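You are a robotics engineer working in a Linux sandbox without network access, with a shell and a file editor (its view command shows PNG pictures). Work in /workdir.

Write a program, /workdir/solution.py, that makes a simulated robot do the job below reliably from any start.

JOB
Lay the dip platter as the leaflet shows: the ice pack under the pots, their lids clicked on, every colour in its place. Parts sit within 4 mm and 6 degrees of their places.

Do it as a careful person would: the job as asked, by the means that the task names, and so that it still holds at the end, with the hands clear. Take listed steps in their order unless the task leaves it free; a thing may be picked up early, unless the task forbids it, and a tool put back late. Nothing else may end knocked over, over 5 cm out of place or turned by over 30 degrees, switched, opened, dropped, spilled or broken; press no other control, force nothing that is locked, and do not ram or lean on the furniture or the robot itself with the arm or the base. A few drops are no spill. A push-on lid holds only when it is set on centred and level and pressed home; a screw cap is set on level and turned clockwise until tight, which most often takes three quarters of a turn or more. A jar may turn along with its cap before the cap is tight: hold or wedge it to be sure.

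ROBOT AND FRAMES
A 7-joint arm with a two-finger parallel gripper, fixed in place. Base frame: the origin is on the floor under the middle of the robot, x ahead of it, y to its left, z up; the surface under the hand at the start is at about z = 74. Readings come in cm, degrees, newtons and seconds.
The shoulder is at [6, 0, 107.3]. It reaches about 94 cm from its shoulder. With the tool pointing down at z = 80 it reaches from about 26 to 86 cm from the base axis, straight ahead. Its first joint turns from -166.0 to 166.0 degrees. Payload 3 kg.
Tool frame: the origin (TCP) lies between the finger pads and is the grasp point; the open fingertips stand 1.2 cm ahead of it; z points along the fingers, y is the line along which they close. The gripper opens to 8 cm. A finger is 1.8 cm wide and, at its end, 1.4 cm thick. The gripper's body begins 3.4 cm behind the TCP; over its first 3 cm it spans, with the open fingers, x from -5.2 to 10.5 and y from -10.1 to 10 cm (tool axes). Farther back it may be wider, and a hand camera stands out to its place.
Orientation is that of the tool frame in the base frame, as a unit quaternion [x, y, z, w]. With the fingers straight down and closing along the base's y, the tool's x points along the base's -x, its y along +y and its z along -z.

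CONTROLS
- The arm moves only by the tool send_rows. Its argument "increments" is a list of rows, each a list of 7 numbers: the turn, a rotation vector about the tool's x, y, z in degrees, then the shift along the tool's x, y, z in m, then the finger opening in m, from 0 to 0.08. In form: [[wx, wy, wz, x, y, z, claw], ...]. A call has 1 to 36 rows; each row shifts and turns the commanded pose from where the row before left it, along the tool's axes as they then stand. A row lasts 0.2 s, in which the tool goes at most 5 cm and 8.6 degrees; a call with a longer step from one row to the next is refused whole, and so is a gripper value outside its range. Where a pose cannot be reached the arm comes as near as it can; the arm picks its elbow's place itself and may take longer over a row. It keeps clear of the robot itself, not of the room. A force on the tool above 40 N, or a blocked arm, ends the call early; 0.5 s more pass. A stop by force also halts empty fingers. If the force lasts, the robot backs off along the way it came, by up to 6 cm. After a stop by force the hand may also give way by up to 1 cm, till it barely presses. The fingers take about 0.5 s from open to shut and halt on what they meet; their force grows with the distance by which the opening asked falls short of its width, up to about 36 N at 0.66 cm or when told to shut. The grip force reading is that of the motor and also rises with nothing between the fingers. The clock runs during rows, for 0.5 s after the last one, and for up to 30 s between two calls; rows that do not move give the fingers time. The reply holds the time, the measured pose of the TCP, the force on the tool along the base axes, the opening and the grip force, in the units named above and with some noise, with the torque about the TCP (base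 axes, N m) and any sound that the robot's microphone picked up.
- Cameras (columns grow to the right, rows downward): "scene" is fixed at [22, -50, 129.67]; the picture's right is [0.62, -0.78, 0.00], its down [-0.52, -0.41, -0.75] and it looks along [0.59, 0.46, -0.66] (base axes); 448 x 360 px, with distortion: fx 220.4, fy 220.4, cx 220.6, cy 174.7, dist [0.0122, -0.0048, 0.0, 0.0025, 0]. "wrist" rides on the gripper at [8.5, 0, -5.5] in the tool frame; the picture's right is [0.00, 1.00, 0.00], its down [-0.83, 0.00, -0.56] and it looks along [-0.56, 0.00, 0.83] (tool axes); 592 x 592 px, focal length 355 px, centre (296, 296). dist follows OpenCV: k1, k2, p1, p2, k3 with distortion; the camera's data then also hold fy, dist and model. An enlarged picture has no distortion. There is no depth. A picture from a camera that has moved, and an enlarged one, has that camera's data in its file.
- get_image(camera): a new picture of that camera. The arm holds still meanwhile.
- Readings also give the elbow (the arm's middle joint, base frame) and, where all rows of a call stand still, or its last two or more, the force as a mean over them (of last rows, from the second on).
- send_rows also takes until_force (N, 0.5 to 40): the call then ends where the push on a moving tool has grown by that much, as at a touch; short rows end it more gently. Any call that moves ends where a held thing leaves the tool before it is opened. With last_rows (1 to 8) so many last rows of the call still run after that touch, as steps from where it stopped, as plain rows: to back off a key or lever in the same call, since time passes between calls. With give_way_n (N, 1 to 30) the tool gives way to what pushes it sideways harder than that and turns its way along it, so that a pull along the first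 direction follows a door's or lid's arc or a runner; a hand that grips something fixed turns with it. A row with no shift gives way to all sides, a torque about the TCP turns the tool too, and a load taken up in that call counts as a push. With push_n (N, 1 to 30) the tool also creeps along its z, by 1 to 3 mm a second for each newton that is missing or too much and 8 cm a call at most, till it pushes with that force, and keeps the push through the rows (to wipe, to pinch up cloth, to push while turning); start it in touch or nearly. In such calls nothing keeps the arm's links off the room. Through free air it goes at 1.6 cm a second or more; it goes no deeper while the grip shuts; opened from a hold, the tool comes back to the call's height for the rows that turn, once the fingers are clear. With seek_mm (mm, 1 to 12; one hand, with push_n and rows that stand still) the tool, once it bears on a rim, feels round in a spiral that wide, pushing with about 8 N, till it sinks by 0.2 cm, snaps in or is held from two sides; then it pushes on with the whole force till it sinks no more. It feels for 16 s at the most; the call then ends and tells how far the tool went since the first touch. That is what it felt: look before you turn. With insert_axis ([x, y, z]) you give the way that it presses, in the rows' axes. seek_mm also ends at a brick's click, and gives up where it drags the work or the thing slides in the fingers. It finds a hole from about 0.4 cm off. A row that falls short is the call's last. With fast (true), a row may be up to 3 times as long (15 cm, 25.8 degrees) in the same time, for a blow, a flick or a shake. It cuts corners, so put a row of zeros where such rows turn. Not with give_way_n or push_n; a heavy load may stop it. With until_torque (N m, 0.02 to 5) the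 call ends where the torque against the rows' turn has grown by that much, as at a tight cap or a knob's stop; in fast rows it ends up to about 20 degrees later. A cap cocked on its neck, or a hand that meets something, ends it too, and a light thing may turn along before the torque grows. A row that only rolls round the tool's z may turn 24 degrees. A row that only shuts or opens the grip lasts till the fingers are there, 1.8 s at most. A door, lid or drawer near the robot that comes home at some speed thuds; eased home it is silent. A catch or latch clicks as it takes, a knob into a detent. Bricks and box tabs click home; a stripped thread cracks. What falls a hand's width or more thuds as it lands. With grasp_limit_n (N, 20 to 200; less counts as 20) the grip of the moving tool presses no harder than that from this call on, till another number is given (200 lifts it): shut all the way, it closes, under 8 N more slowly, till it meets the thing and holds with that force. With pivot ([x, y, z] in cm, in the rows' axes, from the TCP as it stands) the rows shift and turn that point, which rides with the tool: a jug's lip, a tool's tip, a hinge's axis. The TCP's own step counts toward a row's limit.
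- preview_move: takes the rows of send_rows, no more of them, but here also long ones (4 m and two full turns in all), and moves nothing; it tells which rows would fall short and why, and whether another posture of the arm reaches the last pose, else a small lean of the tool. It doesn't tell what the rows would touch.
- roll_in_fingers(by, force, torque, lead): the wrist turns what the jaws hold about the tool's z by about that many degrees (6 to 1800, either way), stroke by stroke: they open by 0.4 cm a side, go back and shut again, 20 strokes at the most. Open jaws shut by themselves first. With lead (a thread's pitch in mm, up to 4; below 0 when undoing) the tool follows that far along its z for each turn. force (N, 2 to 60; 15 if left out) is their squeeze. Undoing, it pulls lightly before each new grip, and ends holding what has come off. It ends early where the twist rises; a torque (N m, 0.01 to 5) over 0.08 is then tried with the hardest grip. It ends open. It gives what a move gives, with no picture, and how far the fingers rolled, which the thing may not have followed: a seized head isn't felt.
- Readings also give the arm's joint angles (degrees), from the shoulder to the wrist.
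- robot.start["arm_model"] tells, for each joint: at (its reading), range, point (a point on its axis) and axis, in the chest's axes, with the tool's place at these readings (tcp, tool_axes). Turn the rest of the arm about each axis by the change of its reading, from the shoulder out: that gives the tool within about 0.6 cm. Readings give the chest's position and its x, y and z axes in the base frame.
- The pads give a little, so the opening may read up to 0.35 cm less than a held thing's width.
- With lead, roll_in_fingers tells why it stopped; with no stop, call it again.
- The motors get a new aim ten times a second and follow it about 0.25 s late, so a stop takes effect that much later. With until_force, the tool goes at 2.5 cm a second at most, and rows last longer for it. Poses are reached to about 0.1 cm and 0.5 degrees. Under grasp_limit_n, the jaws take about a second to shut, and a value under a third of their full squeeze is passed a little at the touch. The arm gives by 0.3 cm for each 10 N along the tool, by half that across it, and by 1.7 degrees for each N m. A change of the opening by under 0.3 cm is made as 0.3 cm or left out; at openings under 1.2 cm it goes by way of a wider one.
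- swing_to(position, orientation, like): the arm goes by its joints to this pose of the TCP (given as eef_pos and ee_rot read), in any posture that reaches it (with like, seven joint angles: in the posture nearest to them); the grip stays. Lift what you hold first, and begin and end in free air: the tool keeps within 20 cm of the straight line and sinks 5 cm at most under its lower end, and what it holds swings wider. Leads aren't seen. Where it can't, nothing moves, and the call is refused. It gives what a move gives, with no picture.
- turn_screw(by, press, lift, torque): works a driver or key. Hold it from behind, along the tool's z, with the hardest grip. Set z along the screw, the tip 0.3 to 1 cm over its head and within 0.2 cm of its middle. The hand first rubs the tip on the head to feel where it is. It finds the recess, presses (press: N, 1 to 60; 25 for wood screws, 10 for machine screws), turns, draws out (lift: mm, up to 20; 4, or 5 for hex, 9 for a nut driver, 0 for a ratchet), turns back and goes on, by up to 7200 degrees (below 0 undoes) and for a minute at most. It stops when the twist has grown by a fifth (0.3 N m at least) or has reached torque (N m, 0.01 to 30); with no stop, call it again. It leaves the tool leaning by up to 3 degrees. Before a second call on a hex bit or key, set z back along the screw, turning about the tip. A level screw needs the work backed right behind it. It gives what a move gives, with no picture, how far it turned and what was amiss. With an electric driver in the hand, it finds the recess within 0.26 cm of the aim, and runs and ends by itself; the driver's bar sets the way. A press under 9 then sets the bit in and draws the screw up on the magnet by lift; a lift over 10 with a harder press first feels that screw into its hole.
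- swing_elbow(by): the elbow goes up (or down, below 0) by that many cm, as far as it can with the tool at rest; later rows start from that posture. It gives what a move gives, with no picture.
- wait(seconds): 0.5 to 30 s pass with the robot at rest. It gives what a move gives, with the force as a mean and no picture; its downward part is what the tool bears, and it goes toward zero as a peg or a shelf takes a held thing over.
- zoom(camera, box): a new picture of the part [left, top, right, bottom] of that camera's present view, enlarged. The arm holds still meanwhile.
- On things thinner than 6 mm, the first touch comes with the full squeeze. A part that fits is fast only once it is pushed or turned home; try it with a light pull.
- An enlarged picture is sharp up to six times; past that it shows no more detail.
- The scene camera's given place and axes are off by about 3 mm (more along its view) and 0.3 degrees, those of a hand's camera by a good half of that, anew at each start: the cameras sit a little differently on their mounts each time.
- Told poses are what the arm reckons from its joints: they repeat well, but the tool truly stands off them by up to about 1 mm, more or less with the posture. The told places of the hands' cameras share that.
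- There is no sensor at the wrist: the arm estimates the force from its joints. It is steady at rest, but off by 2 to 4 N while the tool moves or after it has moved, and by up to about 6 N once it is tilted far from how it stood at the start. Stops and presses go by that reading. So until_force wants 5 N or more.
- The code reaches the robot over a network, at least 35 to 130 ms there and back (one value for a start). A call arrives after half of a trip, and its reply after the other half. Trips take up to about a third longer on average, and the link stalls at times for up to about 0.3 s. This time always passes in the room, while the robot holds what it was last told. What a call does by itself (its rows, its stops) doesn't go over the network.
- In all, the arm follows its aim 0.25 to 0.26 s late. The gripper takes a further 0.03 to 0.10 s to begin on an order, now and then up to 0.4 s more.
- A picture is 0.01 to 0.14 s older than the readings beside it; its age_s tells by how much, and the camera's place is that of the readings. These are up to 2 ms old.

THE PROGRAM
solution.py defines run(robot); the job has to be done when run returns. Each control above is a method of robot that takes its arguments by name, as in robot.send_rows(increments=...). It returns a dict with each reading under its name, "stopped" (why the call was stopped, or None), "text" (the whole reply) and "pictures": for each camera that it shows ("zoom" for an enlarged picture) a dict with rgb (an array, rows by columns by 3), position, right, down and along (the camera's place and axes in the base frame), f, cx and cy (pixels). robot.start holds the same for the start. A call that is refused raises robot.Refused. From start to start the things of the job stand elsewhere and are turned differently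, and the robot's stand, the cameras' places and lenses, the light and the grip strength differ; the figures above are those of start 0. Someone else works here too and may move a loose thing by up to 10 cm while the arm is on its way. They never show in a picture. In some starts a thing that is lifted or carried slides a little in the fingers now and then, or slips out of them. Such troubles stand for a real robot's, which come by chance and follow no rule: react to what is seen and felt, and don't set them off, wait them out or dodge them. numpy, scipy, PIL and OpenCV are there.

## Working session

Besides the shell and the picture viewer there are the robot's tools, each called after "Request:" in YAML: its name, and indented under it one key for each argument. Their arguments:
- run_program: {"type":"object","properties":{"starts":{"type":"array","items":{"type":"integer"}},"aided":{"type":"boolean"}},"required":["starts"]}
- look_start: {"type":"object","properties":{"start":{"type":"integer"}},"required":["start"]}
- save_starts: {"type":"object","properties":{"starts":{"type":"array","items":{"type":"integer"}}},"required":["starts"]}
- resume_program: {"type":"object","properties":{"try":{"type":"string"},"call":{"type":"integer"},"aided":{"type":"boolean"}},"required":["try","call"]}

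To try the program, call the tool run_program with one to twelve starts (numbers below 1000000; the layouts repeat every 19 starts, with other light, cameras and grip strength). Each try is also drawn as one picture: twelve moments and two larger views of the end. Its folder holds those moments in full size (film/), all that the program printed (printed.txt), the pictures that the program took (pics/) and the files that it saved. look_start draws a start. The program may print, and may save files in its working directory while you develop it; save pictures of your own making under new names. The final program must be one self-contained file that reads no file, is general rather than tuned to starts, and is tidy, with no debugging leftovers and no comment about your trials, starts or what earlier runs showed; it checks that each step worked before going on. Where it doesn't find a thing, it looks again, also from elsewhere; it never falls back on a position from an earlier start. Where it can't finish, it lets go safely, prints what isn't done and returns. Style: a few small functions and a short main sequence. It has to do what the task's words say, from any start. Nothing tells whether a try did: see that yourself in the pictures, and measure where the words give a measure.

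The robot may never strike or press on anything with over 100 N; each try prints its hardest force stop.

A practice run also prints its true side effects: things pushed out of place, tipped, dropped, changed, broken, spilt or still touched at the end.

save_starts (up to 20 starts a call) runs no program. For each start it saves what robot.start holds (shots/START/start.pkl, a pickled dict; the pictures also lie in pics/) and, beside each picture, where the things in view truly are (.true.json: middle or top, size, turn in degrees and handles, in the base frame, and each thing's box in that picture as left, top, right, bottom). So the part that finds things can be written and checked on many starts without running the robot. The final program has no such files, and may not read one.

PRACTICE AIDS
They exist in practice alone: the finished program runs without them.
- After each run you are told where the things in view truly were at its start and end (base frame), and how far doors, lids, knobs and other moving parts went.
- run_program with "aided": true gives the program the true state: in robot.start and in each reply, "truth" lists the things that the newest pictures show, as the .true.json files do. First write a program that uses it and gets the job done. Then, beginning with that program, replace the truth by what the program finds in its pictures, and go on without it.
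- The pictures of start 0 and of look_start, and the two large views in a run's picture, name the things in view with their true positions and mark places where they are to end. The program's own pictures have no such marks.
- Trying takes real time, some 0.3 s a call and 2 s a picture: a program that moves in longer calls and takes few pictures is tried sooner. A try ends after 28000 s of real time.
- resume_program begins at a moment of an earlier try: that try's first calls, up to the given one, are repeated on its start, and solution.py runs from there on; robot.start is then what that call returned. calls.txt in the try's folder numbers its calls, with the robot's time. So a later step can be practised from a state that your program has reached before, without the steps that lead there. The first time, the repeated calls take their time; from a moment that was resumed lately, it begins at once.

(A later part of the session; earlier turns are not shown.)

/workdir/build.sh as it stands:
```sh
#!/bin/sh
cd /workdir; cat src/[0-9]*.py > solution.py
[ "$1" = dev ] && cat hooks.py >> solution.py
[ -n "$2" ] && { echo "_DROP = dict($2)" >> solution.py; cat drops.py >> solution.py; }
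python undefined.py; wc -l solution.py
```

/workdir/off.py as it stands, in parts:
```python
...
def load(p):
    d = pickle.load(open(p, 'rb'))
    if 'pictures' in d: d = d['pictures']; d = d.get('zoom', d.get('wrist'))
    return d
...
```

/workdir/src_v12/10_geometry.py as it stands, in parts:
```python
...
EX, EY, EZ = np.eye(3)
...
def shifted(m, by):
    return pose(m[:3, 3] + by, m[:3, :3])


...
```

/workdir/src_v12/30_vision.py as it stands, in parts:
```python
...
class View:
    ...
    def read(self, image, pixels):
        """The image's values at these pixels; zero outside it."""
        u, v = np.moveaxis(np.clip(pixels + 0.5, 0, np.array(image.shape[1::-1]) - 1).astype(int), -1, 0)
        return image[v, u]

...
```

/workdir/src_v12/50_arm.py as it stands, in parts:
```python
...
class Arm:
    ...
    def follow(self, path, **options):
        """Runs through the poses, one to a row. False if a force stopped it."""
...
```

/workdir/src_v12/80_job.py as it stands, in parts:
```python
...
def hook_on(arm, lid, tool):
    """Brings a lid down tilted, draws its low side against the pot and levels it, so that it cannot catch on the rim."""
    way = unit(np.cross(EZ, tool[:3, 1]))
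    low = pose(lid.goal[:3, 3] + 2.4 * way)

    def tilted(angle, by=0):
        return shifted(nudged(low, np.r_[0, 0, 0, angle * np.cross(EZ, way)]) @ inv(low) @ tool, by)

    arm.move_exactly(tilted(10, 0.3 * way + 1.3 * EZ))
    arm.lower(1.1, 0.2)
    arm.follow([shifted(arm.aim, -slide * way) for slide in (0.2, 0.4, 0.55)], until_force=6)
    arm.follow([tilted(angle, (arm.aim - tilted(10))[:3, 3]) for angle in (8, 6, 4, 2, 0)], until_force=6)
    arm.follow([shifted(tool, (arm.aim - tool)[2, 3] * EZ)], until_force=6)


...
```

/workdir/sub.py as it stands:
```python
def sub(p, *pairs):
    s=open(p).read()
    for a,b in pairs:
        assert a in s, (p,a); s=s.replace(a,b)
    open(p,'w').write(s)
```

Request:
run_program:
  starts: [511,512,513,514,515,516]

```text
start 511: the program ran to its end; ended at 965 s after 590 calls; force stops 0; side effects: none; picture: runs/049_start511/film.png
truly, at the start (base frame, cm): bamboo platter middle [68.1, 15.5, 76.4], turned -90.0 degrees; ice pack middle [66.7, 46.0, 75.7], turned -90.0 degrees; pot holder middle [75.5, 46.0, 77.2], turned -90.0 degrees; blue dip pot middle [75.9, -5.0, 77.4], turned -90.0 degrees; green dip pot middle [79.7, -15.3, 77.4], turned -161.0 degrees; red dip pot middle [82.1, -22.5, 77.0], turned 164.0 degrees; dip spoon middle [76.1, -26.5, 80.4], turned -90.0 degrees; dip spoon middle [68.6, -26.5, 80.4], turned -90.0 degrees; white divider middle [60.5, 52.5, 76.2], turned -90.0 degrees; white divider middle [60.5, 39.5, 76.2], turned -90.0 degrees; white divider middle [56.5, 52.5, 76.2], turned -90.0 degrees; white divider middle [56.5, 39.5, 76.2], turned -90.0 degrees; carrot bundle middle [58.7, -15.0, 76.5], turned -90.0 degrees; cucumber bundle middle [36.1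, -14.3, 75.7], turned 64.0 degrees; red pepper bundle middle [58.7, -9.5, 76.5], turned -90.0 degrees; white radish bundle middle [58.7, -4.0, 76.5], turned -90.0 degrees
truly, at the end (base frame, cm): bamboo platter middle [68.1, 15.5, 76.4], turned -90.0 degrees; ice pack middle [73.3, 15.4, 75.7], turned -90.0 degrees; pot holder middle [73.3, 15.4, 79.4], turned -90.0 degrees; blue dip pot middle [73.3, 15.4, 79.2], turned -67.0 degrees; green dip pot middle [73.2, 24.2, 79.2], turned -142.0 degrees; red dip pot middle [73.4, 6.6, 79.2], turned -115.0 degrees; dip spoon middle [73.3, 19.8, 82.2], turned -90.0 degrees; dip spoon middle [73.3, 11.0, 82.2], turned -90.0 degrees; white divider middle [63.5, 18.2, 76.2], turned 180.0 degrees; white divider middle [63.4, 23.4, 76.2], turned -180.0 degrees; white divider middle [63.5, 7.6, 76.2], turned 180.0 degrees; white divider middle [63.4, 12.8, 76.2], turned -180.0 degrees; carrot bundle middle [63.6, 26.1, 76.6], turned -90.0 degrees; cucumber bundle middle [63.5, 20.7, 76.5], turned 90.0 degrees; red pepper bundle middle [63.5, 15.5, 76.5], turned -90.0 degrees; white radish bundle middle [63.4, 10.2, 76.6], turned -90.0 degrees
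The platter is laid.

start 512: the program ran to its end; ended at 1050 s after 617 calls; force stops 0; side effects: none; picture: runs/049_start512/film.png
truly, at the start (base frame, cm): bamboo platter middle [68.1, 10.5, 76.4], turned -90.0 degrees; ice pack middle [66.7, 41.0, 75.7], turned -90.0 degrees; pot holder middle [75.5, 41.0, 77.2], turned -90.0 degrees; blue dip pot middle [75.9, -10.0, 77.4], turned -90.0 degrees; green dip pot middle [81.2, -18.7, 77.2], turned -83.0 degrees; red dip pot middle [79.4, -26.0, 77.4], turned -101.0 degrees; dip spoon middle [76.1, -31.5, 80.4], turned -90.0 degrees; dip spoon middle [68.6, -31.5, 80.4], turned -90.0 degrees; white divider middle [60.5, 47.5, 76.2], turned -90.0 degrees; white divider middle [60.5, 34.5, 76.2], turned -90.0 degrees; white divider middle [56.5, 47.5, 76.2], turned -90.0 degrees; white divider middle [56.5, 34.5, 76.2], turned -90.0 degrees; carrot bundle middle [58.7, -20.0, 76.5], turned -90.0 degrees; cucumber bundle middle [54.7, -32.5, 76.5], turned 155.0 degrees; red pepper bundle middle [58.7, -14.5, 76.5], turned -90.0 degrees; white radish bundle middle [58.7, -9.0, 76.5], turned -90.0 degrees
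truly, at the end (base frame, cm): bamboo platter middle [68.1, 10.5, 76.4], turned -90.0 degrees; ice pack middle [73.1, 10.6, 75.7], turned -91.0 degrees; pot holder middle [73.2, 10.4, 79.4], turned -90.0 degrees; blue dip pot middle [73.2, 10.5, 79.2], turned -74.0 degrees; green dip pot middle [73.3, 19.1, 79.2], turned -11.0 degrees; red dip pot middle [73.4, 1.6, 79.2], turned -142.0 degrees; dip spoon middle [73.2, 5.9, 82.2], turned -90.0 degrees; dip spoon middle [73.3, 14.7, 82.2], turned -90.0 degrees; white divider middle [63.5, 18.5, 76.2], turned -180.0 degrees; white divider middle [63.6, 13.2, 76.2], turned -180.0 degrees; white divider middle [63.5, 2.6, 76.2], turned 180.0 degrees; white divider middle [63.6, 7.9, 76.2], turned -180.0 degrees; carrot bundle middle [63.5, 21.2, 76.5], turned -90.0 degrees; cucumber bundle middle [63.6, 15.9, 76.5], turned 90.0 degrees; red pepper bundle middle [63.5, 10.5, 76.5], turned -90.0 degrees; white radish bundle middle [63.5, 5.3, 76.6], turned -90.0 degrees
lid: it is not where it was
The platter is laid.

start 513: the program ran to its end; ended at 1117 s after 636 calls; force stops 0; side effects: none; picture: runs/049_start513/film.png
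truly, at the start (base frame, cm): bamboo platter middle [67.8, 5.4, 76.4], turned -90.0 degrees; ice pack middle [66.7, 36.0, 75.7], turned -90.0 degrees; pot holder middle [75.5, 36.0, 77.2], turned -90.0 degrees; blue dip pot middle [75.9, -15.0, 77.4], turned -90.0 degrees; green dip pot middle [75.9, -22.5, 77.4], turned -90.0 degrees; red dip pot middle [79.5, -29.1, 77.4], turned 174.0 degrees; dip spoon middle [76.1, -36.5, 80.4], turned -90.0 degrees; dip spoon middle [68.6, -36.5, 80.4], turned -90.0 degrees; white divider middle [60.5, 42.5, 76.2], turned -90.0 degrees; white divider middle [60.5, 29.5, 76.2], turned -90.0 degrees; white divider middle [56.5, 42.5, 76.2], turned -90.0 degrees; white divider middle [56.5, 29.5, 76.2], turned -90.0 degrees; carrot bundle middle [58.7, -25.0, 76.5], turned -90.0 degrees; cucumber bundle middle [46.6, -31.8, 75.7], turned 118.0 degrees; red pepper bundle middle [58.7, -19.5, 76.5], turned -90.0 degrees; white radish bundle middle [58.7, -14.0, 76.5], turned -90.0 degrees
truly, at the end (base frame, cm): bamboo platter middle [67.8, 5.5, 76.4], turned -90.0 degrees; ice pack middle [72.8, 5.5, 75.7], turned -90.0 degrees; pot holder middle [72.8, 5.4, 79.4], turned -90.0 degrees; blue dip pot middle [72.7, 5.3, 79.2], turned 27.0 degrees; green dip pot middle [72.6, 14.2, 79.2], turned -83.0 degrees; red dip pot middle [72.8, -3.4, 79.2], turned 176.0 degrees; dip spoon middle [72.8, 1.0, 82.2], turned -94.0 degrees; dip spoon middle [72.7, 9.8, 82.2], turned -90.0 degrees; white divider middle [63.2, 13.4, 76.2], turned -180.0 degrees; white divider middle [63.3, 8.1, 76.2], turned 180.0 degrees; white divider middle [63.2, -2.5, 76.2], turned -180.0 degrees; white divider middle [63.2, 2.8, 76.2], turned -180.0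 degrees; carrot bundle middle [63.3, 16.0, 76.5], turned -90.0 degrees; cucumber bundle middle [63.3, 10.8, 76.6], turned 90.0 degrees; red pepper bundle middle [63.2, 5.4, 76.6], turned -90.0 degrees; white radish bundle middle [63.3, 0.2, 76.6], turned -90.0 degrees
corn bundle: it slipped out of the fingers
The platter is laid.

start 514: the program ran to its end; ended at 1100 s after 643 calls; force stops 0; side effects: none; picture: runs/049_start514/film.png
truly, at the start (base frame, cm): bamboo platter middle [68.1, 5.5, 76.4], turned -90.0 degrees; ice pack middle [66.7, 36.0, 75.7], turned -90.0 degrees; pot holder middle [75.5, 36.0, 77.2], turned -90.0 degrees; blue dip pot middle [75.8, -13.0, 77.4], turned -176.0 degrees; green dip pot middle [75.8, -20.6, 77.4], turned -91.0 degrees; red dip pot middle [75.9, -30.0, 77.4], turned -90.0 degrees; dip spoon middle [76.1, -36.5, 80.4], turned -90.0 degrees; dip spoon middle [68.6, -36.5, 80.4], turned -90.0 degrees; white divider middle [60.5, 42.5, 76.2], turned -90.0 degrees; white divider middle [60.5, 29.5, 76.2], turned -90.0 degrees; white divider middle [56.5, 42.5, 76.2], turned -90.0 degrees; white divider middle [56.5, 29.5, 76.2], turned -90.0 degrees; carrot bundle middle [57.5, -37.1, 76.5], turned 22.0 degrees; cucumber bundle middle [39.8, -28.3, 75.7], turned -15.0 degrees; red pepper bundle middle [60.7, -24.9, 76.5], turned 2.0 degrees; white radish bundle middle [58.7, -14.0, 76.5], turned -90.0 degrees
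truly, at the end (base frame, cm): bamboo platter middle [68.1, 5.5, 76.4], turned -90.0 degrees; ice pack middle [73.0, 5.5, 75.7], turned -90.0 degrees; pot holder middle [73.3, 5.6, 79.4], turned -90.0 degrees; blue dip pot middle [73.1, 5.5, 79.2], turned -57.0 degrees; green dip pot middle [73.2, 14.3, 79.2], turned -83.0 degrees; red dip pot middle [73.2, -3.2, 79.2], turned -71.0 degrees; dip spoon middle [73.3, 1.2, 82.2], turned -90.0 degrees; dip spoon middle [73.3, 10.0, 82.2], turned -90.0 degrees; white divider middle [63.5, 13.4, 76.2], turned -180.0 degrees; white divider middle [63.4, 8.1, 76.2], turned -180.0 degrees; white divider middle [63.5, 2.9, 76.2], turned 180.0 degrees; white divider middle [63.5, -2.4, 76.2], turned -180.0 degrees; carrot bundle middle [63.6, 16.1, 76.5], turned 90.0 degrees; cucumber bundle middle [63.7, 10.8, 76.5], turned 90.0 degrees; red pepper bundle middle [63.5, 5.6, 76.5], turned 90.0 degrees; white radish bundle middle [63.6, 0.3, 76.6], turned -90.0 degrees
radish bundle: it slipped out of the fingers
The platter is laid.

start 515: the program ran to its end; ended at 1014 s after 577 calls; force stops 0; side effects: none; picture: runs/049_start515/film.png
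truly, at the start (base frame, cm): bamboo platter middle [68.1, 10.5, 76.4], turned -90.0 degrees; ice pack middle [66.7, 41.0, 75.7], turned -90.0 degrees; pot holder middle [75.5, 41.0, 77.2], turned -90.0 degrees; blue dip pot middle [75.9, -10.0, 77.4], turned -90.0 degrees; green dip pot middle [75.9, -17.5, 77.4], turned -90.0 degrees; red dip pot middle [75.9, -25.0, 77.4], turned -90.0 degrees; dip spoon middle [76.1, -31.5, 80.4], turned -90.0 degrees; dip spoon middle [68.6, -31.5, 80.4], turned -90.0 degrees; white divider middle [60.5, 47.5, 76.2], turned -90.0 degrees; white divider middle [60.5, 34.5, 76.2], turned -90.0 degrees; white divider middle [56.5, 47.5, 76.2], turned -90.0 degrees; white divider middle [56.5, 34.5, 76.2], turned -90.0 degrees; carrot bundle middle [49.4, -29.8, 75.7], turned -168.0 degrees; cucumber bundle middle [58.9, -32.9, 76.5], turned 6.0 degrees; red pepper bundle middle [58.7, -14.5, 76.5], turned -90.0 degrees; white radish bundle middle [58.7, -9.0, 76.5], turned -90.0 degrees
truly, at the end (base frame, cm): bamboo platter middle [68.1, 10.5, 76.4], turned -90.0 degrees; ice pack middle [73.2, 10.5, 75.7], turned -90.0 degrees; pot holder middle [73.3, 10.5, 79.4], turned -90.0 degrees; blue dip pot middle [73.1, 10.6, 79.2], turned -79.0 degrees; green dip pot middle [73.2, 19.4, 79.2], turned -92.0 degrees; red dip pot middle [73.3, 1.7, 79.2], turned 40.0 degrees; dip spoon middle [73.3, 14.8, 82.2], turned -90.0 degrees; dip spoon middle [73.3, 6.1, 82.2], turned -89.0 degrees; white divider middle [63.4, 18.5, 76.2], turned 180.0 degrees; white divider middle [63.5, 13.2, 76.2], turned 180.0 degrees; white divider middle [63.4, 2.6, 76.2], turned 180.0 degrees; white divider middle [63.4, 7.8, 76.2], turned 180.0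 degrees; carrot bundle middle [63.7, 21.1, 76.5], turned -90.0 degrees; cucumber bundle middle [63.5, 15.9, 76.5], turned 90.0 degrees; red pepper bundle middle [63.5, 10.6, 76.5], turned -90.0 degrees; white radish bundle middle [63.5, 5.3, 76.5], turned -90.0 degrees
The platter is laid.

start 516: the program ran to its end; ended at 956 s after 583 calls; force stops 0; side effects: none; picture: runs/049_start516/film.png
truly, at the start (base frame, cm): bamboo platter middle [68.1, 15.5, 76.4], turned -90.0 degrees; ice pack middle [66.7, 46.0, 75.7], turned -90.0 degrees; pot holder middle [75.5, 46.0, 77.2], turned -90.0 degrees; blue dip pot middle [75.9, -5.0, 77.4], turned -90.0 degrees; green dip pot middle [78.6, -12.0, 77.4], turned 6.0 degrees; red dip pot middle [82.2, -19.9, 77.0], turned 152.0 degrees; dip spoon middle [76.1, -26.5, 80.4], turned -90.0 degrees; dip spoon middle [68.6, -26.5, 80.4], turned -90.0 degrees; white divider middle [60.5, 52.5, 76.2], turned -90.0 degrees; white divider middle [60.5, 39.5, 76.2], turned -90.0 degrees; white divider middle [56.5, 52.5, 76.2], turned -90.0 degrees; white divider middle [56.5, 39.5, 76.2], turned -90.0 degrees; carrot bundle middle [48.1, -27.4, 75.7], turned 10.0 degrees; cucumber bundle middle [58.7, -26.0, 76.5], turned -90.0 degrees; red pepper bundle middle [58.7, -9.5, 76.5], turned -90.0 degrees; white radish bundle middle [58.7, -4.0, 76.5], turned -90.0 degrees
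truly, at the end (base frame, cm): bamboo platter middle [68.1, 15.5, 76.4], turned -90.0 degrees; ice pack middle [73.2, 15.6, 75.7], turned -90.0 degrees; pot holder middle [73.1, 15.5, 79.4], turned -90.0 degrees; blue dip pot middle [73.2, 15.4, 79.2], turned -96.0 degrees; green dip pot middle [73.2, 24.3, 79.2], turned 13.0 degrees; red dip pot middle [73.3, 6.8, 79.2], turned -144.0 degrees; dip spoon middle [73.1, 11.1, 82.2], turned -90.0 degrees; dip spoon middle [73.1, 19.8, 82.2], turned -90.0 degrees; white divider middle [63.5, 23.4, 76.2], turned -180.0 degrees; white divider middle [63.5, 18.2, 76.2], turned 180.0 degrees; white divider middle [63.5, 7.6, 76.2], turned 180.0 degrees; white divider middle [63.4, 12.9, 76.2], turned -180.0 degrees; carrot bundle middle [63.5, 26.0, 76.5], turned 90.0 degrees; cucumber bundle middle [63.5, 20.9, 76.5], turned -90.0 degrees; red pepper bundle middle [63.4, 15.5, 76.5], turned -90.0 degrees; white radish bundle middle [63.5, 10.2, 76.6], turned -90.0 degrees
The platter is laid.
```

```bash
cd /workdir && cat ends.py; ls runs | tr '\n' ' ' | cut -c1-3000; ls runs/049_start511
```

```text
# min scores of the first survey and notable events of a batch
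import sys,glob,re
for d in sorted(glob.glob('runs/%s_*'%sys.argv[1])):
    L=open(d+'/log.txt').read().split('\n'); sc=[]
    for l in L:
        m=re.match(r' *(\d+) \S+ \S+ search (.*?) (True|False) \[(.*?)\]',l)
        if m and int(m[1])<=9: sc.append((max(eval('['+m[4]+']')[-2:]),m[2],m[3]))
    print(d[5:],sorted(sc)[:2],'|',open(d+'/printed.txt').read().strip().replace('\n',' / ')[:300], 'joints',sum('joints' in l for l in L))
002_start1 003_start0 004_start0 005_start0 006_start0 007_start19 007_start20 007_start21 007_start22 007_start23 007_start24 007_start25 007_start26 007_start27 007_start28 008_start0 009_start0 010_start0 011_start0 012_start0 013_start0 014_start0 015_start29 015_start30 015_start31 015_start32 015_start33 015_start34 015_start35 015_start36 015_start37 016_start0 017_start39 017_start40 017_start46 017_start48 018_start48 019_start48 020_start39 020_start40 020_start46 020_start48 021_start39 021_start41 021_start44 021_start48 022_start42 022_start43 022_start65 022_start67 023_start38 023_start45 023_start49 023_start52 024_start45 025_start45 026_start47 026_start50 026_start51 026_start53 027_start54 027_start55 027_start56 027_start57 028_start54 029_start54 029_start55 030_start58 030_start63 030_start84 030_start86 031_start58 031_start63 032_start59 032_start60 032_start61 032_start62 033_start64 033_start66 033_start68 033_start69 034_start100 034_start101 034_start102 034_start103 035_start103 035_start104 035_start105 035_start106 036_start107 036_start108 036_start109 036_start110 037_start111 037_start112 037_start113 037_start114 038_start115 038_start116 038_start117 038_start118 040_start116 043_start302 043_start308 043_start312 043_start315 043_start326 043_start329 043_start331 043_start332 043_start340 043_start347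 043_start354 043_start358 044_start302 044_start312 044_start315 044_start331 045_start119 045_start120 045_start121 045_start122 045_start123 046_start500 046_start501 046_start502 046_start503 046_start504 047_start505 047_start506 047_start507 047_start508 047_start509 047_start510 048_start124 048_start125 048_start126 048_start127 048_start128 048_start129 049_start511 049_start512 049_start513 049_start514 049_start515 049_start516 
calls.txt
film
film.png
pics
printed.txt
solution.py
```

View /workdir/runs/049_start513/film.png

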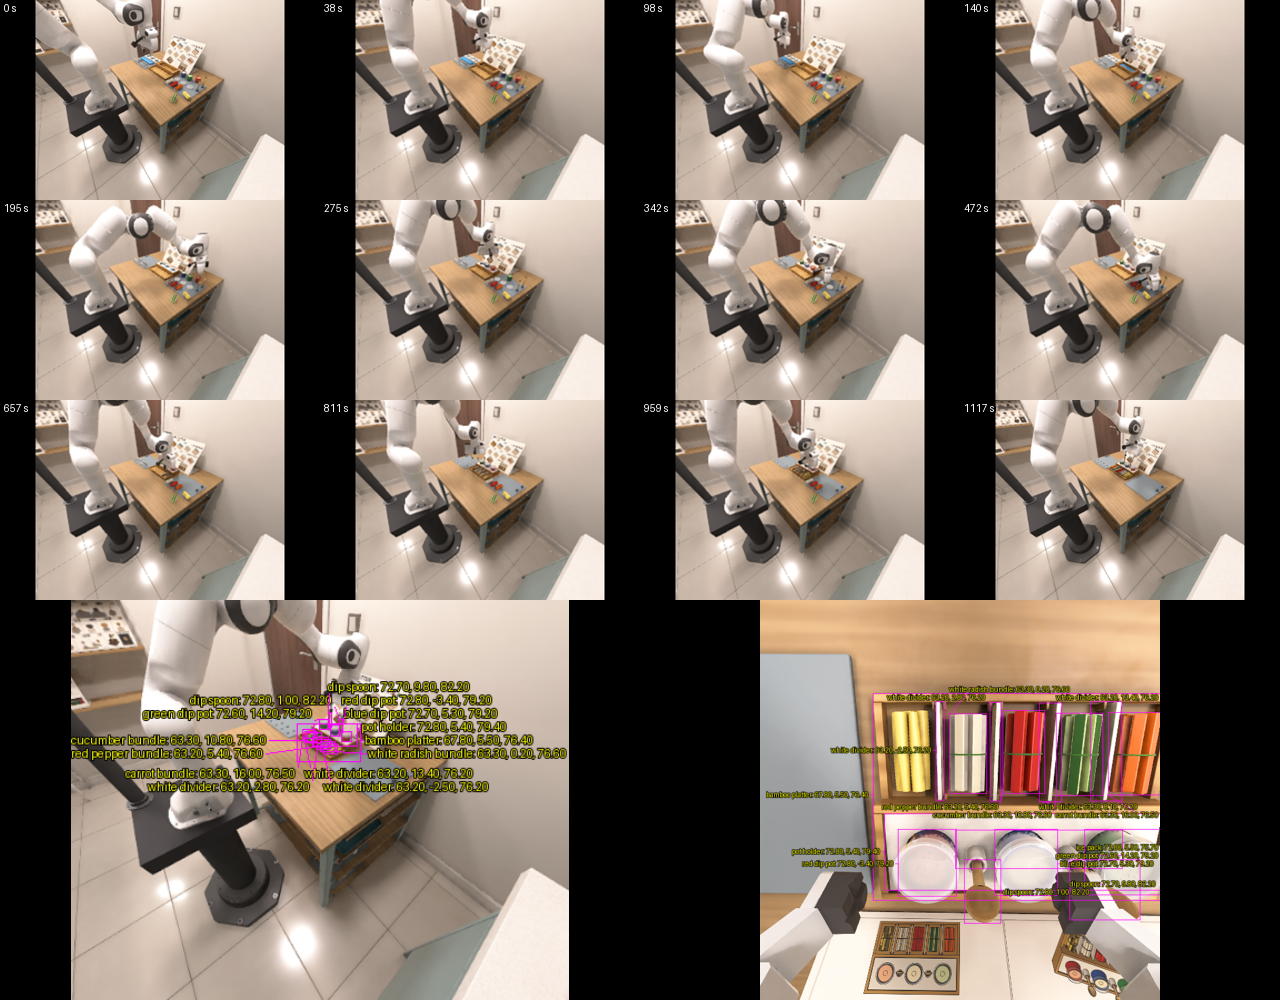

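```bash
cd /workdir && cat > t_end.py <<'E'
import glob,pickle,numpy as np,sys
np.set_printoptions(precision=2,suppress=True,linewidth=200)
rows=[]
for d in sorted(glob.glob('runs/03[2-9]_*')+glob.glob('runs/04[0-8]_*')):
    fs=sorted(glob.glob(d+'/v*.pkl'))
    if len(fs)<40: continue
    stages={}
    for f in fs:
        try: T={t['name']:t for t in pickle.load(open(f,'rb'))['truth']}
        except Exception: continue
        if 'bamboo platter' not in T or 'pot holder' not in T: continue
        P=T['bamboo platter']; a=np.radians(P['yaw']+90); R=np.array([[np.cos(a),-np.sin(a)],[np.sin(a),np.cos(a)]])
        rel=lambda n,t:(np.array(T[n]['centre'][:2])-P['centre'][:2])@R-t if n in T else np.array([9,9.])
        h=rel('pot holder',(5,0))
        if np.abs(h).max()>0.8 or abs(T['pot holder']['centre'][2]-79.4)>0.15: continue
        pots=[rel(c+' dip pot',(5,y)) for c,y in (('red',-8.8),('blue',0),('green',8.8))]
        n=sum(np.abs(p).max()<0.8 for p in pots)
        stages.setdefault('first',h)
        if n==3: stages.setdefault('pots',(h,pots)); stages['last']=(h,pots)
    if 'last' in stages:
        r=np.r_[stages['first'],stages['pots'][0],stages['last'][0],np.ravel(stages['pots'][1]),np.ravel(stages['last'][1])]
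        rows.append(r); print(d[5:],r[:6],r[6:12],r[12:],'%.2f'%np.linalg.norm(stages['last'][1],axis=1).max())
rows=np.array(rows); print(rows.mean(0)); print(rows.std(0))
E
python t_end.py; cat src/20_models.py | sed -n 1,142p
```

```text
032_start59 [-0.1  0.  -0.1  0.  -0.1 -0.1] [-0.1 -0.1 -0.2  0.  -0.2  0.1] [-0.1  0.   0.  -0.1 -0.2 -0. ] 0.20
032_start60 [-0.1  0.1 -0.1  0.1  0.   0.1] [-0.2  0.  -0.1  0.  -0.2  0.1] [-0.1  0.  -0.5 -0.1 -0.2  0. ] 0.51
032_start61 [0.   0.   0.   0.   0.   0.11] [-0.1  0.  -0.1  0.   0.1  0.1] [0.15 0.11 0.   0.21 0.05 0.01] 0.21
032_start62 [-0.1   0.   -0.1   0.   -0.1  -0.19] [ 0.  -0.1 -0.1  0.   0.   0. ] [-0.25  0.02 -0.2  -0.08 -0.15 -0.08] 0.25
033_start64 [ 0.   0.   0.   0.   0.1 -0.1] [ 0.1  0.   0.  -0.1 -0.1 -0.1] [ 0.2  0.   0.2 -0.1  0.1 -0.3] 0.32
033_start66 [ 0.1  0.1  0.1  0.   0.  -0.1] [0.  0.  0.1 0.  0.  0. ] [ 0.1 -0.1  0.1  0.   0.1  0.1] 0.14
033_start68 [0.1 0.  0.1 0.  0.2 0. ] [ 0.   0.   0.  -0.1  0.   0. ] [ 0.1 -0.1  0.1 -0.1  0.3  0.1] 0.32
033_start69 [ 0.   0.   0.   0.   0.1 -0.1] [ 0.  -0.1 -0.1  0.   0.   0. ] [0.2 0.  0.  0.  0.1 0. ] 0.20
035_start103 [-0.05 -0.14 -0.05 -0.14  0.09 -0.14] [-0.19 -0.25 -0.05 -0.14  0.02 -0.24] [ 0.09 -0.11  0.16 -0.21  0.09 -0.31] 0.33
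035_start104 [-0.1  0.  -0.1  0.   0.   0. ] [-0.1 -0.1 -0.1  0.   0.  -0.1] [ 0.  -0.1  0.1  0.1 -0.1 -0.1] 0.14
035_start105 [-0.12 -0.07 -0.12 -0.07  0.09 -0.14] [-0.12 -0.04 -0.12 -0.07 -0.19 -0.17] [ 0.16 -0.04 -0.12 -0.21 -0.05 -0.31] 0.32
035_start106 [-0.1  0.  -0.1  0.   0.1  0.1] [ 0.   0.1 -0.2  0.   0.1  0.1] [0.2 0.2 0.  0.  0.1 0.1] 0.28
036_start107 [-0.1   0.   -0.1   0.    0.04 -0.12] [-0.1  0.1 -0.2 -0.1  0.  -0.1] [ 0.18 -0.1  -0.16 -0.02  0.01  0.06] 0.20
036_start108 [ 0.  -0.1  0.  -0.1 -0.1  0. ] [ 0.  -0.1 -0.1 -0.3  0.  -0.2] [-0.2  0.   0.   0.   0.   0. ] 0.20
036_start109 [ 0.1   0.    0.1   0.   -0.1   0.01] [ 0.   0.   0.  -0.1  0.1 -0.1] [-0.25 -0.08  0.1   0.01  0.05  0.01] 0.27
036_start110 [ 0.   0.   0.   0.   0.2 -0.2] [ 0.2 -0.1  0.  -0.1  0.2  0. ] [0.1 0.  0.  0.  0.1 0. ] 0.10
037_start112 [ 0.    0.    0.    0.   -0.1  -0.01] [ 0.   0.   0.   0.1 -0.1  0.1] [ 0.15 -0.01 -0.    0.09 -0.15 -0.01] 0.15
037_start113 [-0.1  0.  -0.1  0.   0.  -0.1] [-0.1 -0.1 -0.2 -0.1 -0.2  0. ] [0.2 0.  0.  0.  0.  0. ] 0.20
037_start114 [ 0.   0.   0.   0.  -0.2  0.1] [-0.1  0.  -0.1 -0.1 -0.1  0. ] [ 0.   0.  -0.1  0.  -0.1  0. ] 0.10
038_start115 [ 0.    0.    0.    0.    0.   -0.06] [-0.1  0.  -0.1 -0.1  0.2  0. ] [-0.16 -0.07  0.1  -0.07  0.26 -0.16] 0.31
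038_start116 [0.1 0.  0.1 0.  0.2 0.1] [ 0.2  0.   0.1 -0.1  0.2 -0.1] [ 0.4  0.   0.3  0.   0.2 -0.1] 0.40
038_start117 [ 0.   0.   0.   0.   0.2 -0.1] [ 0.  -0.1  0.   0.  -0.1  0. ] [ 0.3 -0.1  0.1  0.   0.2  0.1] 0.32
043_start340 [0.  0.1 0.  0.1 0.2 0. ] [ 0.   0.1  0.   0.1 -0.1  0. ] [ 0.2  0.1  0.3 -0.1  0.3  0.1] 0.32
044_start302 [0.  0.1 0.  0.1 0.1 0.1] [ 0.   0.  -0.1  0.1 -0.2  0. ] [0.  0.1 0.1 0.1 0.2 0.1] 0.22
044_start312 [0.02 0.07 0.02 0.07 0.02 0.07] [-0.12  0.1   0.02  0.07 -0.05 -0.03] [0.09 0.17 0.02 0.07 0.16 0.04] 0.20
044_start315 [ 0.1 -0.1  0.1 -0.1  0.2 -0.1] [ 0.2 -0.1  0.2 -0.1  0.  -0.1] [ 0.3  0.   0.3 -0.1  0.3  0. ] 0.32
044_start331 [-0.12  0.07 -0.05  0.    0.16 -0.07] [-0.12 -0.18 -0.05  0.   -0.12 -0.1 ] [ 0.02 -0.04  0.3  -0.21  0.23 -0.17] 0.37
045_start119 [0.1 0.1 0.1 0.1 0.2 0. ] [0.  0.  0.1 0.  0.2 0. ] [ 0.2 -0.1  0.3  0.   0.3 -0.1] 0.32
045_start120 [0.   0.   0.   0.   0.1  0.08] [-0.3 -0.1  0.2  0.1  0.   0. ] [ 0.11 -0.13  0.3   0.18 -0.01  0.08] 0.35
045_start121 [-0.1  0.1 -0.1  0.1  0.1  0. ] [-0.1  0.  -0.1  0.1 -0.2  0.1] [ 0.1  0.   0.   0.2 -0.1  0.2] 0.22
045_start122 [ 0.02 -0.07 -0.05  0.   -0.05 -0.14] [-0.19 -0.25 -0.12 -0.07 -0.19 -0.17] [ 0.09 -0.11  0.09 -0.   -0.19 -0.03] 0.19
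045_start123 [0.  0.1 0.  0.1 0.  0.1] [-0.1  0.1 -0.1  0.  -0.1  0.1] [-0.1  0.1 -0.1  0.1 -0.1  0.1] 0.14
048_start124 [ 0.02 -0.07 -0.05 -0.14 -0.05 -0.14] [ 0.16 -0.18  0.09  0.   -0.26 -0.24] [-0.05 -0.11  0.09  0.   -0.26 -0.24] 0.36
048_start126 [0. 0. 0. 0. 0. 0.] [-0.1  0.1  0.1  0.   0.  -0.1] [-0.1  0.1  0.1  0.   0.1 -0.1] 0.14
048_start127 [0.1 0.1 0.  0.1 0.  0.1] [ 0.1  0.   0.   0.  -0.2 -0.3] [ 0.1  0.   0.   0.  -0.1  0.1] 0.14
048_start128 [0. 0. 0. 0. 0. 0.] [ 0.   0.1 -0.1 -0.1 -0.2  0. ] [-0.1  0.  -0.1 -0.1 -0.2  0. ] 0.20
048_start129 [ 0.  -0.1  0.   0.   0.   0. ] [-0.1  0.   0.   0.   0.1 -0.2] [-0.1  0.   0.   0.  -0.1 -0.1] 0.14
[-0.01  0.01 -0.01  0.01  0.04 -0.03 -0.04 -0.03 -0.04 -0.03 -0.04 -0.05  0.06 -0.01  0.05 -0.01  0.03 -0.03]
[0.07 0.06 0.07 0.06 0.11 0.09 0.11 0.09 0.1  0.08 0.13 0.11 0.16 0.08 0.16 0.1  0.16 0.12]


# ---------------------------------------------------------------- what the things look like

COLOURS = {  # hue, how far off it may be, least and most saturation, least brightness
    "slate": (205, 180, 0.0, 0.22, 60), "wood": (34, 9, 0.28, 0.8, 50), "white": (0, 180, 0.0, 0.16, 165),
    "clear": (0, 180, 0.0, 0.25, 165), "sky": (202, 12, 0.33, 1.0, 150), "blue": (226, 17, 0.22, 1.0, 30),
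    "green": (126, 34, 0.18, 1.0, 30), "red": (1, 11, 0.4, 1.0, 50), "cream": (48, 22, 0.07, 0.32, 170),
    "herb": (82, 23, 0.17, 0.45, 120), "salmon": (22, 8, 0.38, 0.68, 150), "orange": (20, 6, 0.5, 1.0, 65),
    "lime": (98, 32, 0.22, 0.8, 40), "ivory": (42, 38, 0.03, 0.27, 95), "yellow": (52, 10, 0.38, 1.0, 130),
    "beige": (28, 14, 0.1, 0.46, 70),
}
FINGER_GREY = np.array([146, 141, 135])
SLOTS = 5.28 * (np.arange(4) - 1.5)
SOCKETS, RACKS, RAILS = [(0.5, -42), (8, -42)], list(product((-11.6, -7.6), (24, 37))), (18.5, 42.4)    # stands on the boards
DRAWING, DRAWING_SCALE = np.array([4.7, -10.15, 0]), 0.35       # the view from above on the leaflet


@lru_cache(None)
def fingers_shape(opening):
    """The fingers, in the tool's frame."""
    shape = Shape(0.3)
    steps = [(0, 1.47, 1.2, 0.1), (0, 1.62, 0.1, -0.5), (0.7, 2.05, -0.5, -1.3), (0.9, 2.4, -1.3, -1.9), (0.9, 2.75, -1.9, -3.4)]
    for side, (inner, outer, a, b) in product((-1, 1), steps):
        shape.box((-0.92, side * (opening / 2 + inner), a), (0.92, side * (opening / 2 + outer), b))
    return shape


@lru_cache(None)
def palm_shape():
    """The gripper's body, the camera, the wrist and all places where the forearm's end may be, in the tool's frame."""
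    shape = Shape(0.8).box((-2.3, -10.1, -3.4), (2.3, 10.1, -10)).drum(0, 0, -16, -9, 5.5, False)
    shape.surface = np.vstack([shape.surface, *(radius * circle(60) - back * EZ for radius, back in [(9.5, 15.2), (13.4, 16.8), (15, 20.7)])])
    return shape.box((0, -2, -4.7), (10.9, 2, -9)).box((-5.2, -3.2, -5), (0, 3.2, -9))


def finger_edges(opening):
    shape = Shape()
    pad_top, pad_far, pad_inner, pad_tip = (0.88, 0.92, -0.53), (-0.9, 0.82, -0.515), (-0.96, 0.02, -0.45), (0.75, 0.97, 1.09)
    tip, heel, bend = (0.755, 1.447, 1.07), (0.70, 1.635, -0.435), (0.95, 2.54, -2.17)
    lines = [(pad_top, pad_far), (pad_far, pad_inner), (pad_top, pad_tip), (tip, heel), (heel, bend),
             (pad_far, (-0.85, 1.53, -1.9)), (tip, (0.75, 0.2, 1.09))]
    for side, ends in product((-1, 1), lines):
        a, b = (np.add(ends, (0, opening / 2, 0)) * (1, side, 1))
        shape.line(a, b, EX, EX, spacing=0.15)
    return shape


def boards_shape():
    shape = Shape()
    for side in (-1, 1):
        a, b = np.array([(-13.9, 16.63 * side, 0), (11.8, 44.33 * side, 0.8)])
        shape.box(a, b).box(a, b - 0.08 * EZ, "t", spacing=1.2).paint("slate", grid(a + (1, side, 0.8), b - (1, side, 0), (4, 3, 1)))
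    for x, y in SOCKETS:
        shape.drum(x, y, 0.8, 3.0, 1.1, False)
    for y in RAILS:
        shape.box((4.1, y - 0.5, 0.8), (10.8, y + 0.5, 1.8))
    for (x, y), side, end in product(RACKS, (-1, 1), (-1, 1)):
        shape.box((x + 0.3 * side, y + 3.0 * end, 0.8), (x + 0.6 * side, y + 3.8 * end, 1.5))
    return shape.paint("wood", grid((-16.5, -42, 0), (-16.5, 42, 0), (1, 10, 1))).paint("wood", grid((-8, -12, 0), (8, 12, 0), (3, 2, 1)))


def leaflet_shape():
    """The sheet: x runs up it, z stands out of it."""
    shape = Shape().box((0, -21.3, -0.2), (30.1, 21.3, 0), "t", spacing=1.2)
    corners = DRAWING + DRAWING_SCALE * np.array([(-10, -14, 0), (-10, 14, 0), (10, 14, 0), (10, -14, 0)])
    for a, b in zip(corners, np.roll(corners, 1, 0)):
        shape.line(a, b)
    return shape.paint("white", grid((0.5, -20, 0), (29, 20, 0), (2, 8, 1))).paint("white", grid((3, -2, 0), (7, 2, 0), (2, 2, 1)))


def platter_shape():
    shape = Shape().box((-10, -14, 0), (10, 14, 0.75)).paint("wood", grid((-9.6, -13.6, 2), (9.6, 13.6, 2), (2, 6, 1)))
    for x, high in (-10, 2.4), (0, 4.8), (9.2, 4.8):
        shape.box((x, -14, 0), (x + 0.8, 14, high), "t", 0.1)
    for side in (-1, 1):
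        shape.box((-9.2, 13.2 * side, 0), (0, 14 * side, 2.4), "t", 0.1).box((0.8, 13.2 * side, 0), (9.2, 14 * side, 4.8), "t", 0.1)
        shape.box((0.8, 11.3 * side, 0), (9.2, 13.2 * side, 3.95)).line((0.8, 11.3 * side, 4), (9.2, 11.3 * side, 4), EZ, -side * EY, 0.1)
        for x in 0.8, 8.1:
            shape.box((x, 7 * side, 0), (x + 1.1, 11.3 * side, 1.6), "t", 0.05)
        for x, y in product((-9.2, -0.6), SLOTS):
            shape.box((x, y + 0.38 * side, 0.8), (x + 0.6, y + 0.62 * side, 2.4), "t", spacing=0.25)
    return shape


def ice_shape():
    return Shape(plain=True).box((-2.77, -10.97, 0), (2.77, 10.97, 1.77), "tub", 0.3).paint("sky", grid((-2, -10, 0.9), (2, 10, 0.9), (2, 8, 1)))


def holder_shape():
    shape = Shape().box((-4.05, -13.05, 0), (4.05, 13.05, 0.45), "t").paint("white", grid((-3.3, -12, 0.4), (3.3, 12, 0.4), (2, 8, 1)))
    for y in -8.8, 0, 8.8:
        shape.ring((0, y, 0.45), 2.53, out=-1)
    for y in -4.4, 4.4:
        shape.drum(0, y, 0.45, 2.8, 0.9).ring((0, y, 2.8), 0.9)
    return shape


def pot_shape(colour, dip):
    shape = Shape().drum(0, 0, 0, 5.15, 2.38).ring(5.12 * EZ, 2.38).ring(5.12 * EZ, 2.13, out=-1).ring(0.08 * EZ, 2.36, up=-1)
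    shape.paint(colour, 2.3 * circle(15) + 3.8 * EZ, circle(15)).paint(colour, 0.9 * circle(5), -EZ)
    return shape.paint(dip, 0.9 * circle(6) + 4.6 * EZ, EZ)


def lid_shape():
    shape = Shape().drum(0, 0, 0, 1.35, 2.74).ring(1.3 * EZ, 2.74).ring(0.93 * EZ, 2.74).ring(0.1 * EZ, 2.73, up=-1)
    return shape.paint("clear", 2 * circle(10) + EZ)


def spoon_shape():
    """It stands on its handle; the hollow of the bowl faces against x."""
    shape = Shape().drum(0, 0, 0.1, 7.85, 0.44).ring(0.1 * EZ, 0.44, up=-1).paint("wood", grid((0, 0, 3), (0, 0, 10.5), (1, 1, 10)))
    hoops = [size * circle(20)[:, [2, 0, 1]] * (1, 1.22, 1.76) + (x, 0, 9.44) for x, size in [(-0.33, 1), (-0.04, 0.95), (0.34, 0.5), (0.35, 0)]]
    before = -EX
    for hoop, behind in zip(hoops, hoops[1:]):
        ways = np.roll(hoop, -1, 0) - hoop
        faces = unit(np.cross(ways, behind - hoop))
        for share in 0.25, 0.75:
            shape.add_edges(hoop + share * ways, unit(ways), before, faces, crease=hoop is hoops[0])
            shape.add_edges(hoop + share * (behind - hoop), unit(behind - hoop), np.roll(faces, 1, 0), faces, crease=False)
        before = faces
    return shape.box((-0.28, -0.8, 8.2), (-0.05, 0.8, 10.6)).box((-0.05, -0.45, 8.7), (0.3, 0.45, 10.1)).box((-0.28, -0.35, 7.75), (-0.05, 0.35, 11.1))


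def divider_shape():
    shape = Shape().box((-0.2, -4.45, 0), (0.2, 4.45, 2.8), "tub", 0.04)
    for end, (z, face) in product((-EY, EY), [(0, -EZ), (2.8, EZ)]):
        shape.line(4.45 * end + (-0.12, 0, z), 4.45 * end + (0.12, 0, z), end, face, 0.04, 0.04)
    for face in -EX, EX:
        shape.paint("white", grid((0, -4.1, 0.1), (0, 4.1, 2.7), (1, 6, 3)) + 0.1 * face, face)
    return shape.paint("white", grid((0, -4.1, 0), (0, 4.1, 2.8), (1, 4, 2)), np.tile([-EZ, EZ], (4, 1)))


def bundle_shape(colour):
    shape = Shape(plain=True).box((-3.5, -1.7, 1.25), (3.5, 1.7, 2.2), rounding=0.2).box((-3.5, -1.15, 0.3), (3.5, 1.15, 3.15))
    middle, radial = 1.72 * EZ, circle(20)[:, [2, 0, 1]]
    for u, v in product((-EY, EY), (-EZ, EZ)):
        corner = middle + 1.72 * (u + v)
        shape.line(corner - 3.5 * EX, corner + 3.5 * EX, u, v, 1.72, 0.35, crease=False)
    for x, face in (-3.5, -EX), (3.5, EX), (-0.06, radial), (0, radial), (0.06, radial):       # the ends and the band
        shape.add_edges(middle + 1.72 * radial + x * EX, np.cross(EX, radial), radial, face)
    return shape.paint(colour, grid((-2.9, -0.9, 1.72), (2.9, 0.9, 1.72), (6, 2, 1)))
```

```bash
cd /workdir && cat > t_end2.py <<'E'
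import glob,pickle,sys
for d,name in ('032_start60','blue dip pot'),('038_start116','red dip pot'),('044_start331','blue dip pot'):
    last=None
    for f in sorted(glob.glob(f'runs/{d}/v*.pkl')):
        T={t['name']:t for t in pickle.load(open(f,'rb'))['truth']}
        if name in T and 'bamboo platter' in T and 'pot holder' in T:
            r=[(T[n]['centre'],T[n]['tilt']) for n in (name,'pot holder','bamboo platter')]
            if r!=last: print(d,f[-7:-4],r)
            last=r
print(T[name])
E
python t_end2.py; cat runs/032_start60/printed.txt
```

```text
032_start60 001 [([75.9, -5.0, 77.4], 0), ([75.5, 46.0, 77.2], 0), ([68.1, 15.5, 76.4], 0)]
032_start60 015 [([75.9, -5.0, 77.4], 0), ([75.5, 46.0, 77.2], 0), ([68.2, 15.5, 76.4], 0)]
032_start60 019 [([75.9, -5.0, 77.4], 0), ([73.1, 15.5, 84.7], 0), ([68.2, 15.5, 76.4], 0)]
032_start60 020 [([75.9, -5.0, 77.4], 0), ([73.1, 15.6, 79.4], 0), ([68.2, 15.5, 76.4], 0)]
032_start60 026 [([75.9, -5.0, 77.4], 1), ([73.1, 15.6, 79.4], 0), ([68.2, 15.5, 76.4], 0)]
032_start60 027 [([73.2, 15.6, 85.6], 0), ([73.1, 15.6, 79.4], 0), ([68.2, 15.5, 76.4], 0)]
032_start60 028 [([73.1, 15.5, 79.2], 0), ([73.1, 15.6, 79.4], 0), ([68.2, 15.5, 76.4], 0)]
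032_start60 040 [([73.2, 15.5, 79.2], 0), ([73.2, 15.6, 79.4], 0), ([68.2, 15.5, 76.4], 0)]
032_start60 041 [([73.3, 15.5, 79.2], 0), ([73.2, 15.6, 79.4], 0), ([68.2, 15.5, 76.4], 0)]
032_start60 087 [([72.6, 15.5, 79.9], 27), ([73.1, 15.6, 79.4], 0), ([68.2, 15.5, 76.4], 0)]
032_start60 119 [([72.6, 15.4, 79.9], 27), ([73.1, 15.6, 79.4], 0), ([68.2, 15.5, 76.4], 0)]
032_start60 311 [([72.7, 15.4, 79.9], 27), ([73.1, 15.6, 79.4], 0), ([68.2, 15.5, 76.4], 0)]
032_start60 334 [([72.7, 15.4, 79.9], 27), ([73.2, 15.6, 79.4], 0), ([68.2, 15.5, 76.4], 0)]
038_start116 001 [([75.9, -25.0, 77.4], 0), ([75.5, 41.0, 77.2], 0), ([68.1, 10.5, 76.4], 0)]
038_start116 018 [([75.9, -25.0, 77.4], 0), ([73.1, 10.6, 84.9], 0), ([68.1, 10.5, 76.4], 0)]
038_start116 019 [([75.9, -25.0, 77.4], 0), ([73.2, 10.5, 79.4], 0), ([68.1, 10.5, 76.4], 0)]
038_start116 022 [([73.3, 1.8, 85.7], 0), ([73.2, 10.5, 79.4], 0), ([68.1, 10.5, 76.4], 0)]
038_start116 023 [([73.3, 1.7, 79.2], 0), ([73.2, 10.5, 79.4], 0), ([68.1, 10.5, 76.4], 0)]
038_start116 035 [([73.4, 1.7, 79.2], 0), ([73.3, 10.5, 79.4], 0), ([68.1, 10.5, 76.4], 0)]
038_start116 036 [([73.5, 1.7, 79.2], 0), ([73.3, 10.5, 79.4], 0), ([68.1, 10.5, 76.4], 0)]
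038_start116 085 [([73.5, 1.7, 79.2], 0), ([73.3, 10.6, 79.4], 0), ([68.1, 10.5, 76.4], 0)]
044_start331 001 [([69.2, 47.4, 77.4], 0), ([31.5, 82.4, 77.2], 0), ([47.8, 55.6, 76.4], 0)]
044_start331 033 [([69.2, 47.4, 77.4], 0), ([51.4, 59.2, 84.8], 0), ([47.8, 55.6, 76.4], 0)]
044_start331 034 [([69.2, 47.4, 77.4], 0), ([51.2, 59.1, 79.4], 0), ([47.8, 55.6, 76.4], 0)]
044_start331 037 [([51.3, 59.2, 85.5], 0), ([51.2, 59.1, 79.4], 0), ([47.8, 55.6, 76.4], 0)]
044_start331 038 [([51.3, 59.1, 79.2], 0), ([51.2, 59.1, 79.4], 0), ([47.8, 55.6, 76.4], 0)]
044_start331 042 [([51.3, 59.1, 79.2], 0), ([51.3, 59.1, 79.4], 0), ([47.8, 55.6, 76.4], 0)]
044_start331 050 [([51.3, 59.1, 79.2], 0), ([51.4, 59.2, 79.4], 0), ([47.8, 55.6, 76.4], 0)]
044_start331 054 [([51.5, 59.2, 79.2], 0), ([51.4, 59.2, 79.4], 0), ([47.8, 55.6, 76.4], 0)]
044_start331 057 [([51.6, 59.1, 79.2], 0), ([51.5, 59.1, 79.4], 0), ([47.8, 55.6, 76.4], 0)]
044_start331 059 [([51.6, 59.1, 79.2], 0), ([51.6, 59.1, 79.4], 0), ([47.8, 55.6, 76.4], 0)]
044_start331 060 [([51.7, 59.2, 79.2], 0), ([51.6, 59.1, 79.4], 0), ([47.8, 55.6, 76.4], 0)]
044_start331 063 [([51.7, 59.2, 79.2], 0), ([51.5, 59.2, 79.4], 0), ([47.8, 55.6, 76.4], 0)]
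{'name': 'blue dip pot', 'centre': [51.7, 59.2, 79.2], 'size': [4.8, 4.8, 5.2], 'yaw': -18.0, 'tilt': 0, 'foot_top_z': [76.6, 81.8]}
spoon: dropped on purpose
spoon: no grasp was free, so it was drawn aside
spoon: no grasp was free, so it was drawn aside
spoon: no grasp was free, so it was drawn aside
spoon: no grasp was free, so it was drawn aside
spoon: no grasp was free, so it was drawn aside
spoon: no grasp was free, so it was drawn aside
spoon: no grasp was free, so it was drawn aside
spoon: no grasp was free, so it was drawn aside
spoon: no grasp was free, so it was drawn aside
FAILED too many recoveries
spoon: dropped on purpose
spoon: it slipped out of the fingers
spoon: it is not where it was
spoon: the fingers met something
spoon: dropped on purpose
divider: dropped on purpose
divider: dropped on purpose
divider: dropped on purpose
divider: the fingers did not close on it
divider: no grasp was free, so it was drawn aside
divider: it does not go in
divider: it does not go in
divider: it does not go in
divider: the fingers did not close on it
divider: no grasp was free, so it was drawn aside
divider: no grasp was free, so it was drawn aside
FAILED too many recoveries
corn bundle: dropped on purpose
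FAILED too many recoveries
The platter is laid.
pics 366 calls 2068 real 4634
```

```bash
cd /workdir && python - <<'E'
exec(open('sub.py').read())
sub('src/80_job.py',("    arm.follow([shifted(tool, (arm.aim - tool)[2, 3] * EZ)], until_force=6)\n","    arm.follow([shifted(tool, 0.1 * way + (arm.aim - tool)[2, 3] * EZ)], until_force=6)     # takes the pot back with it\n"))
E
./build.sh dev "lid=0.3,divider=0.4,bundle=0.35,limit=4000"
```

```text
undefined set()
unused {'__getattr__', '__init__'}
1862 solution.py
```

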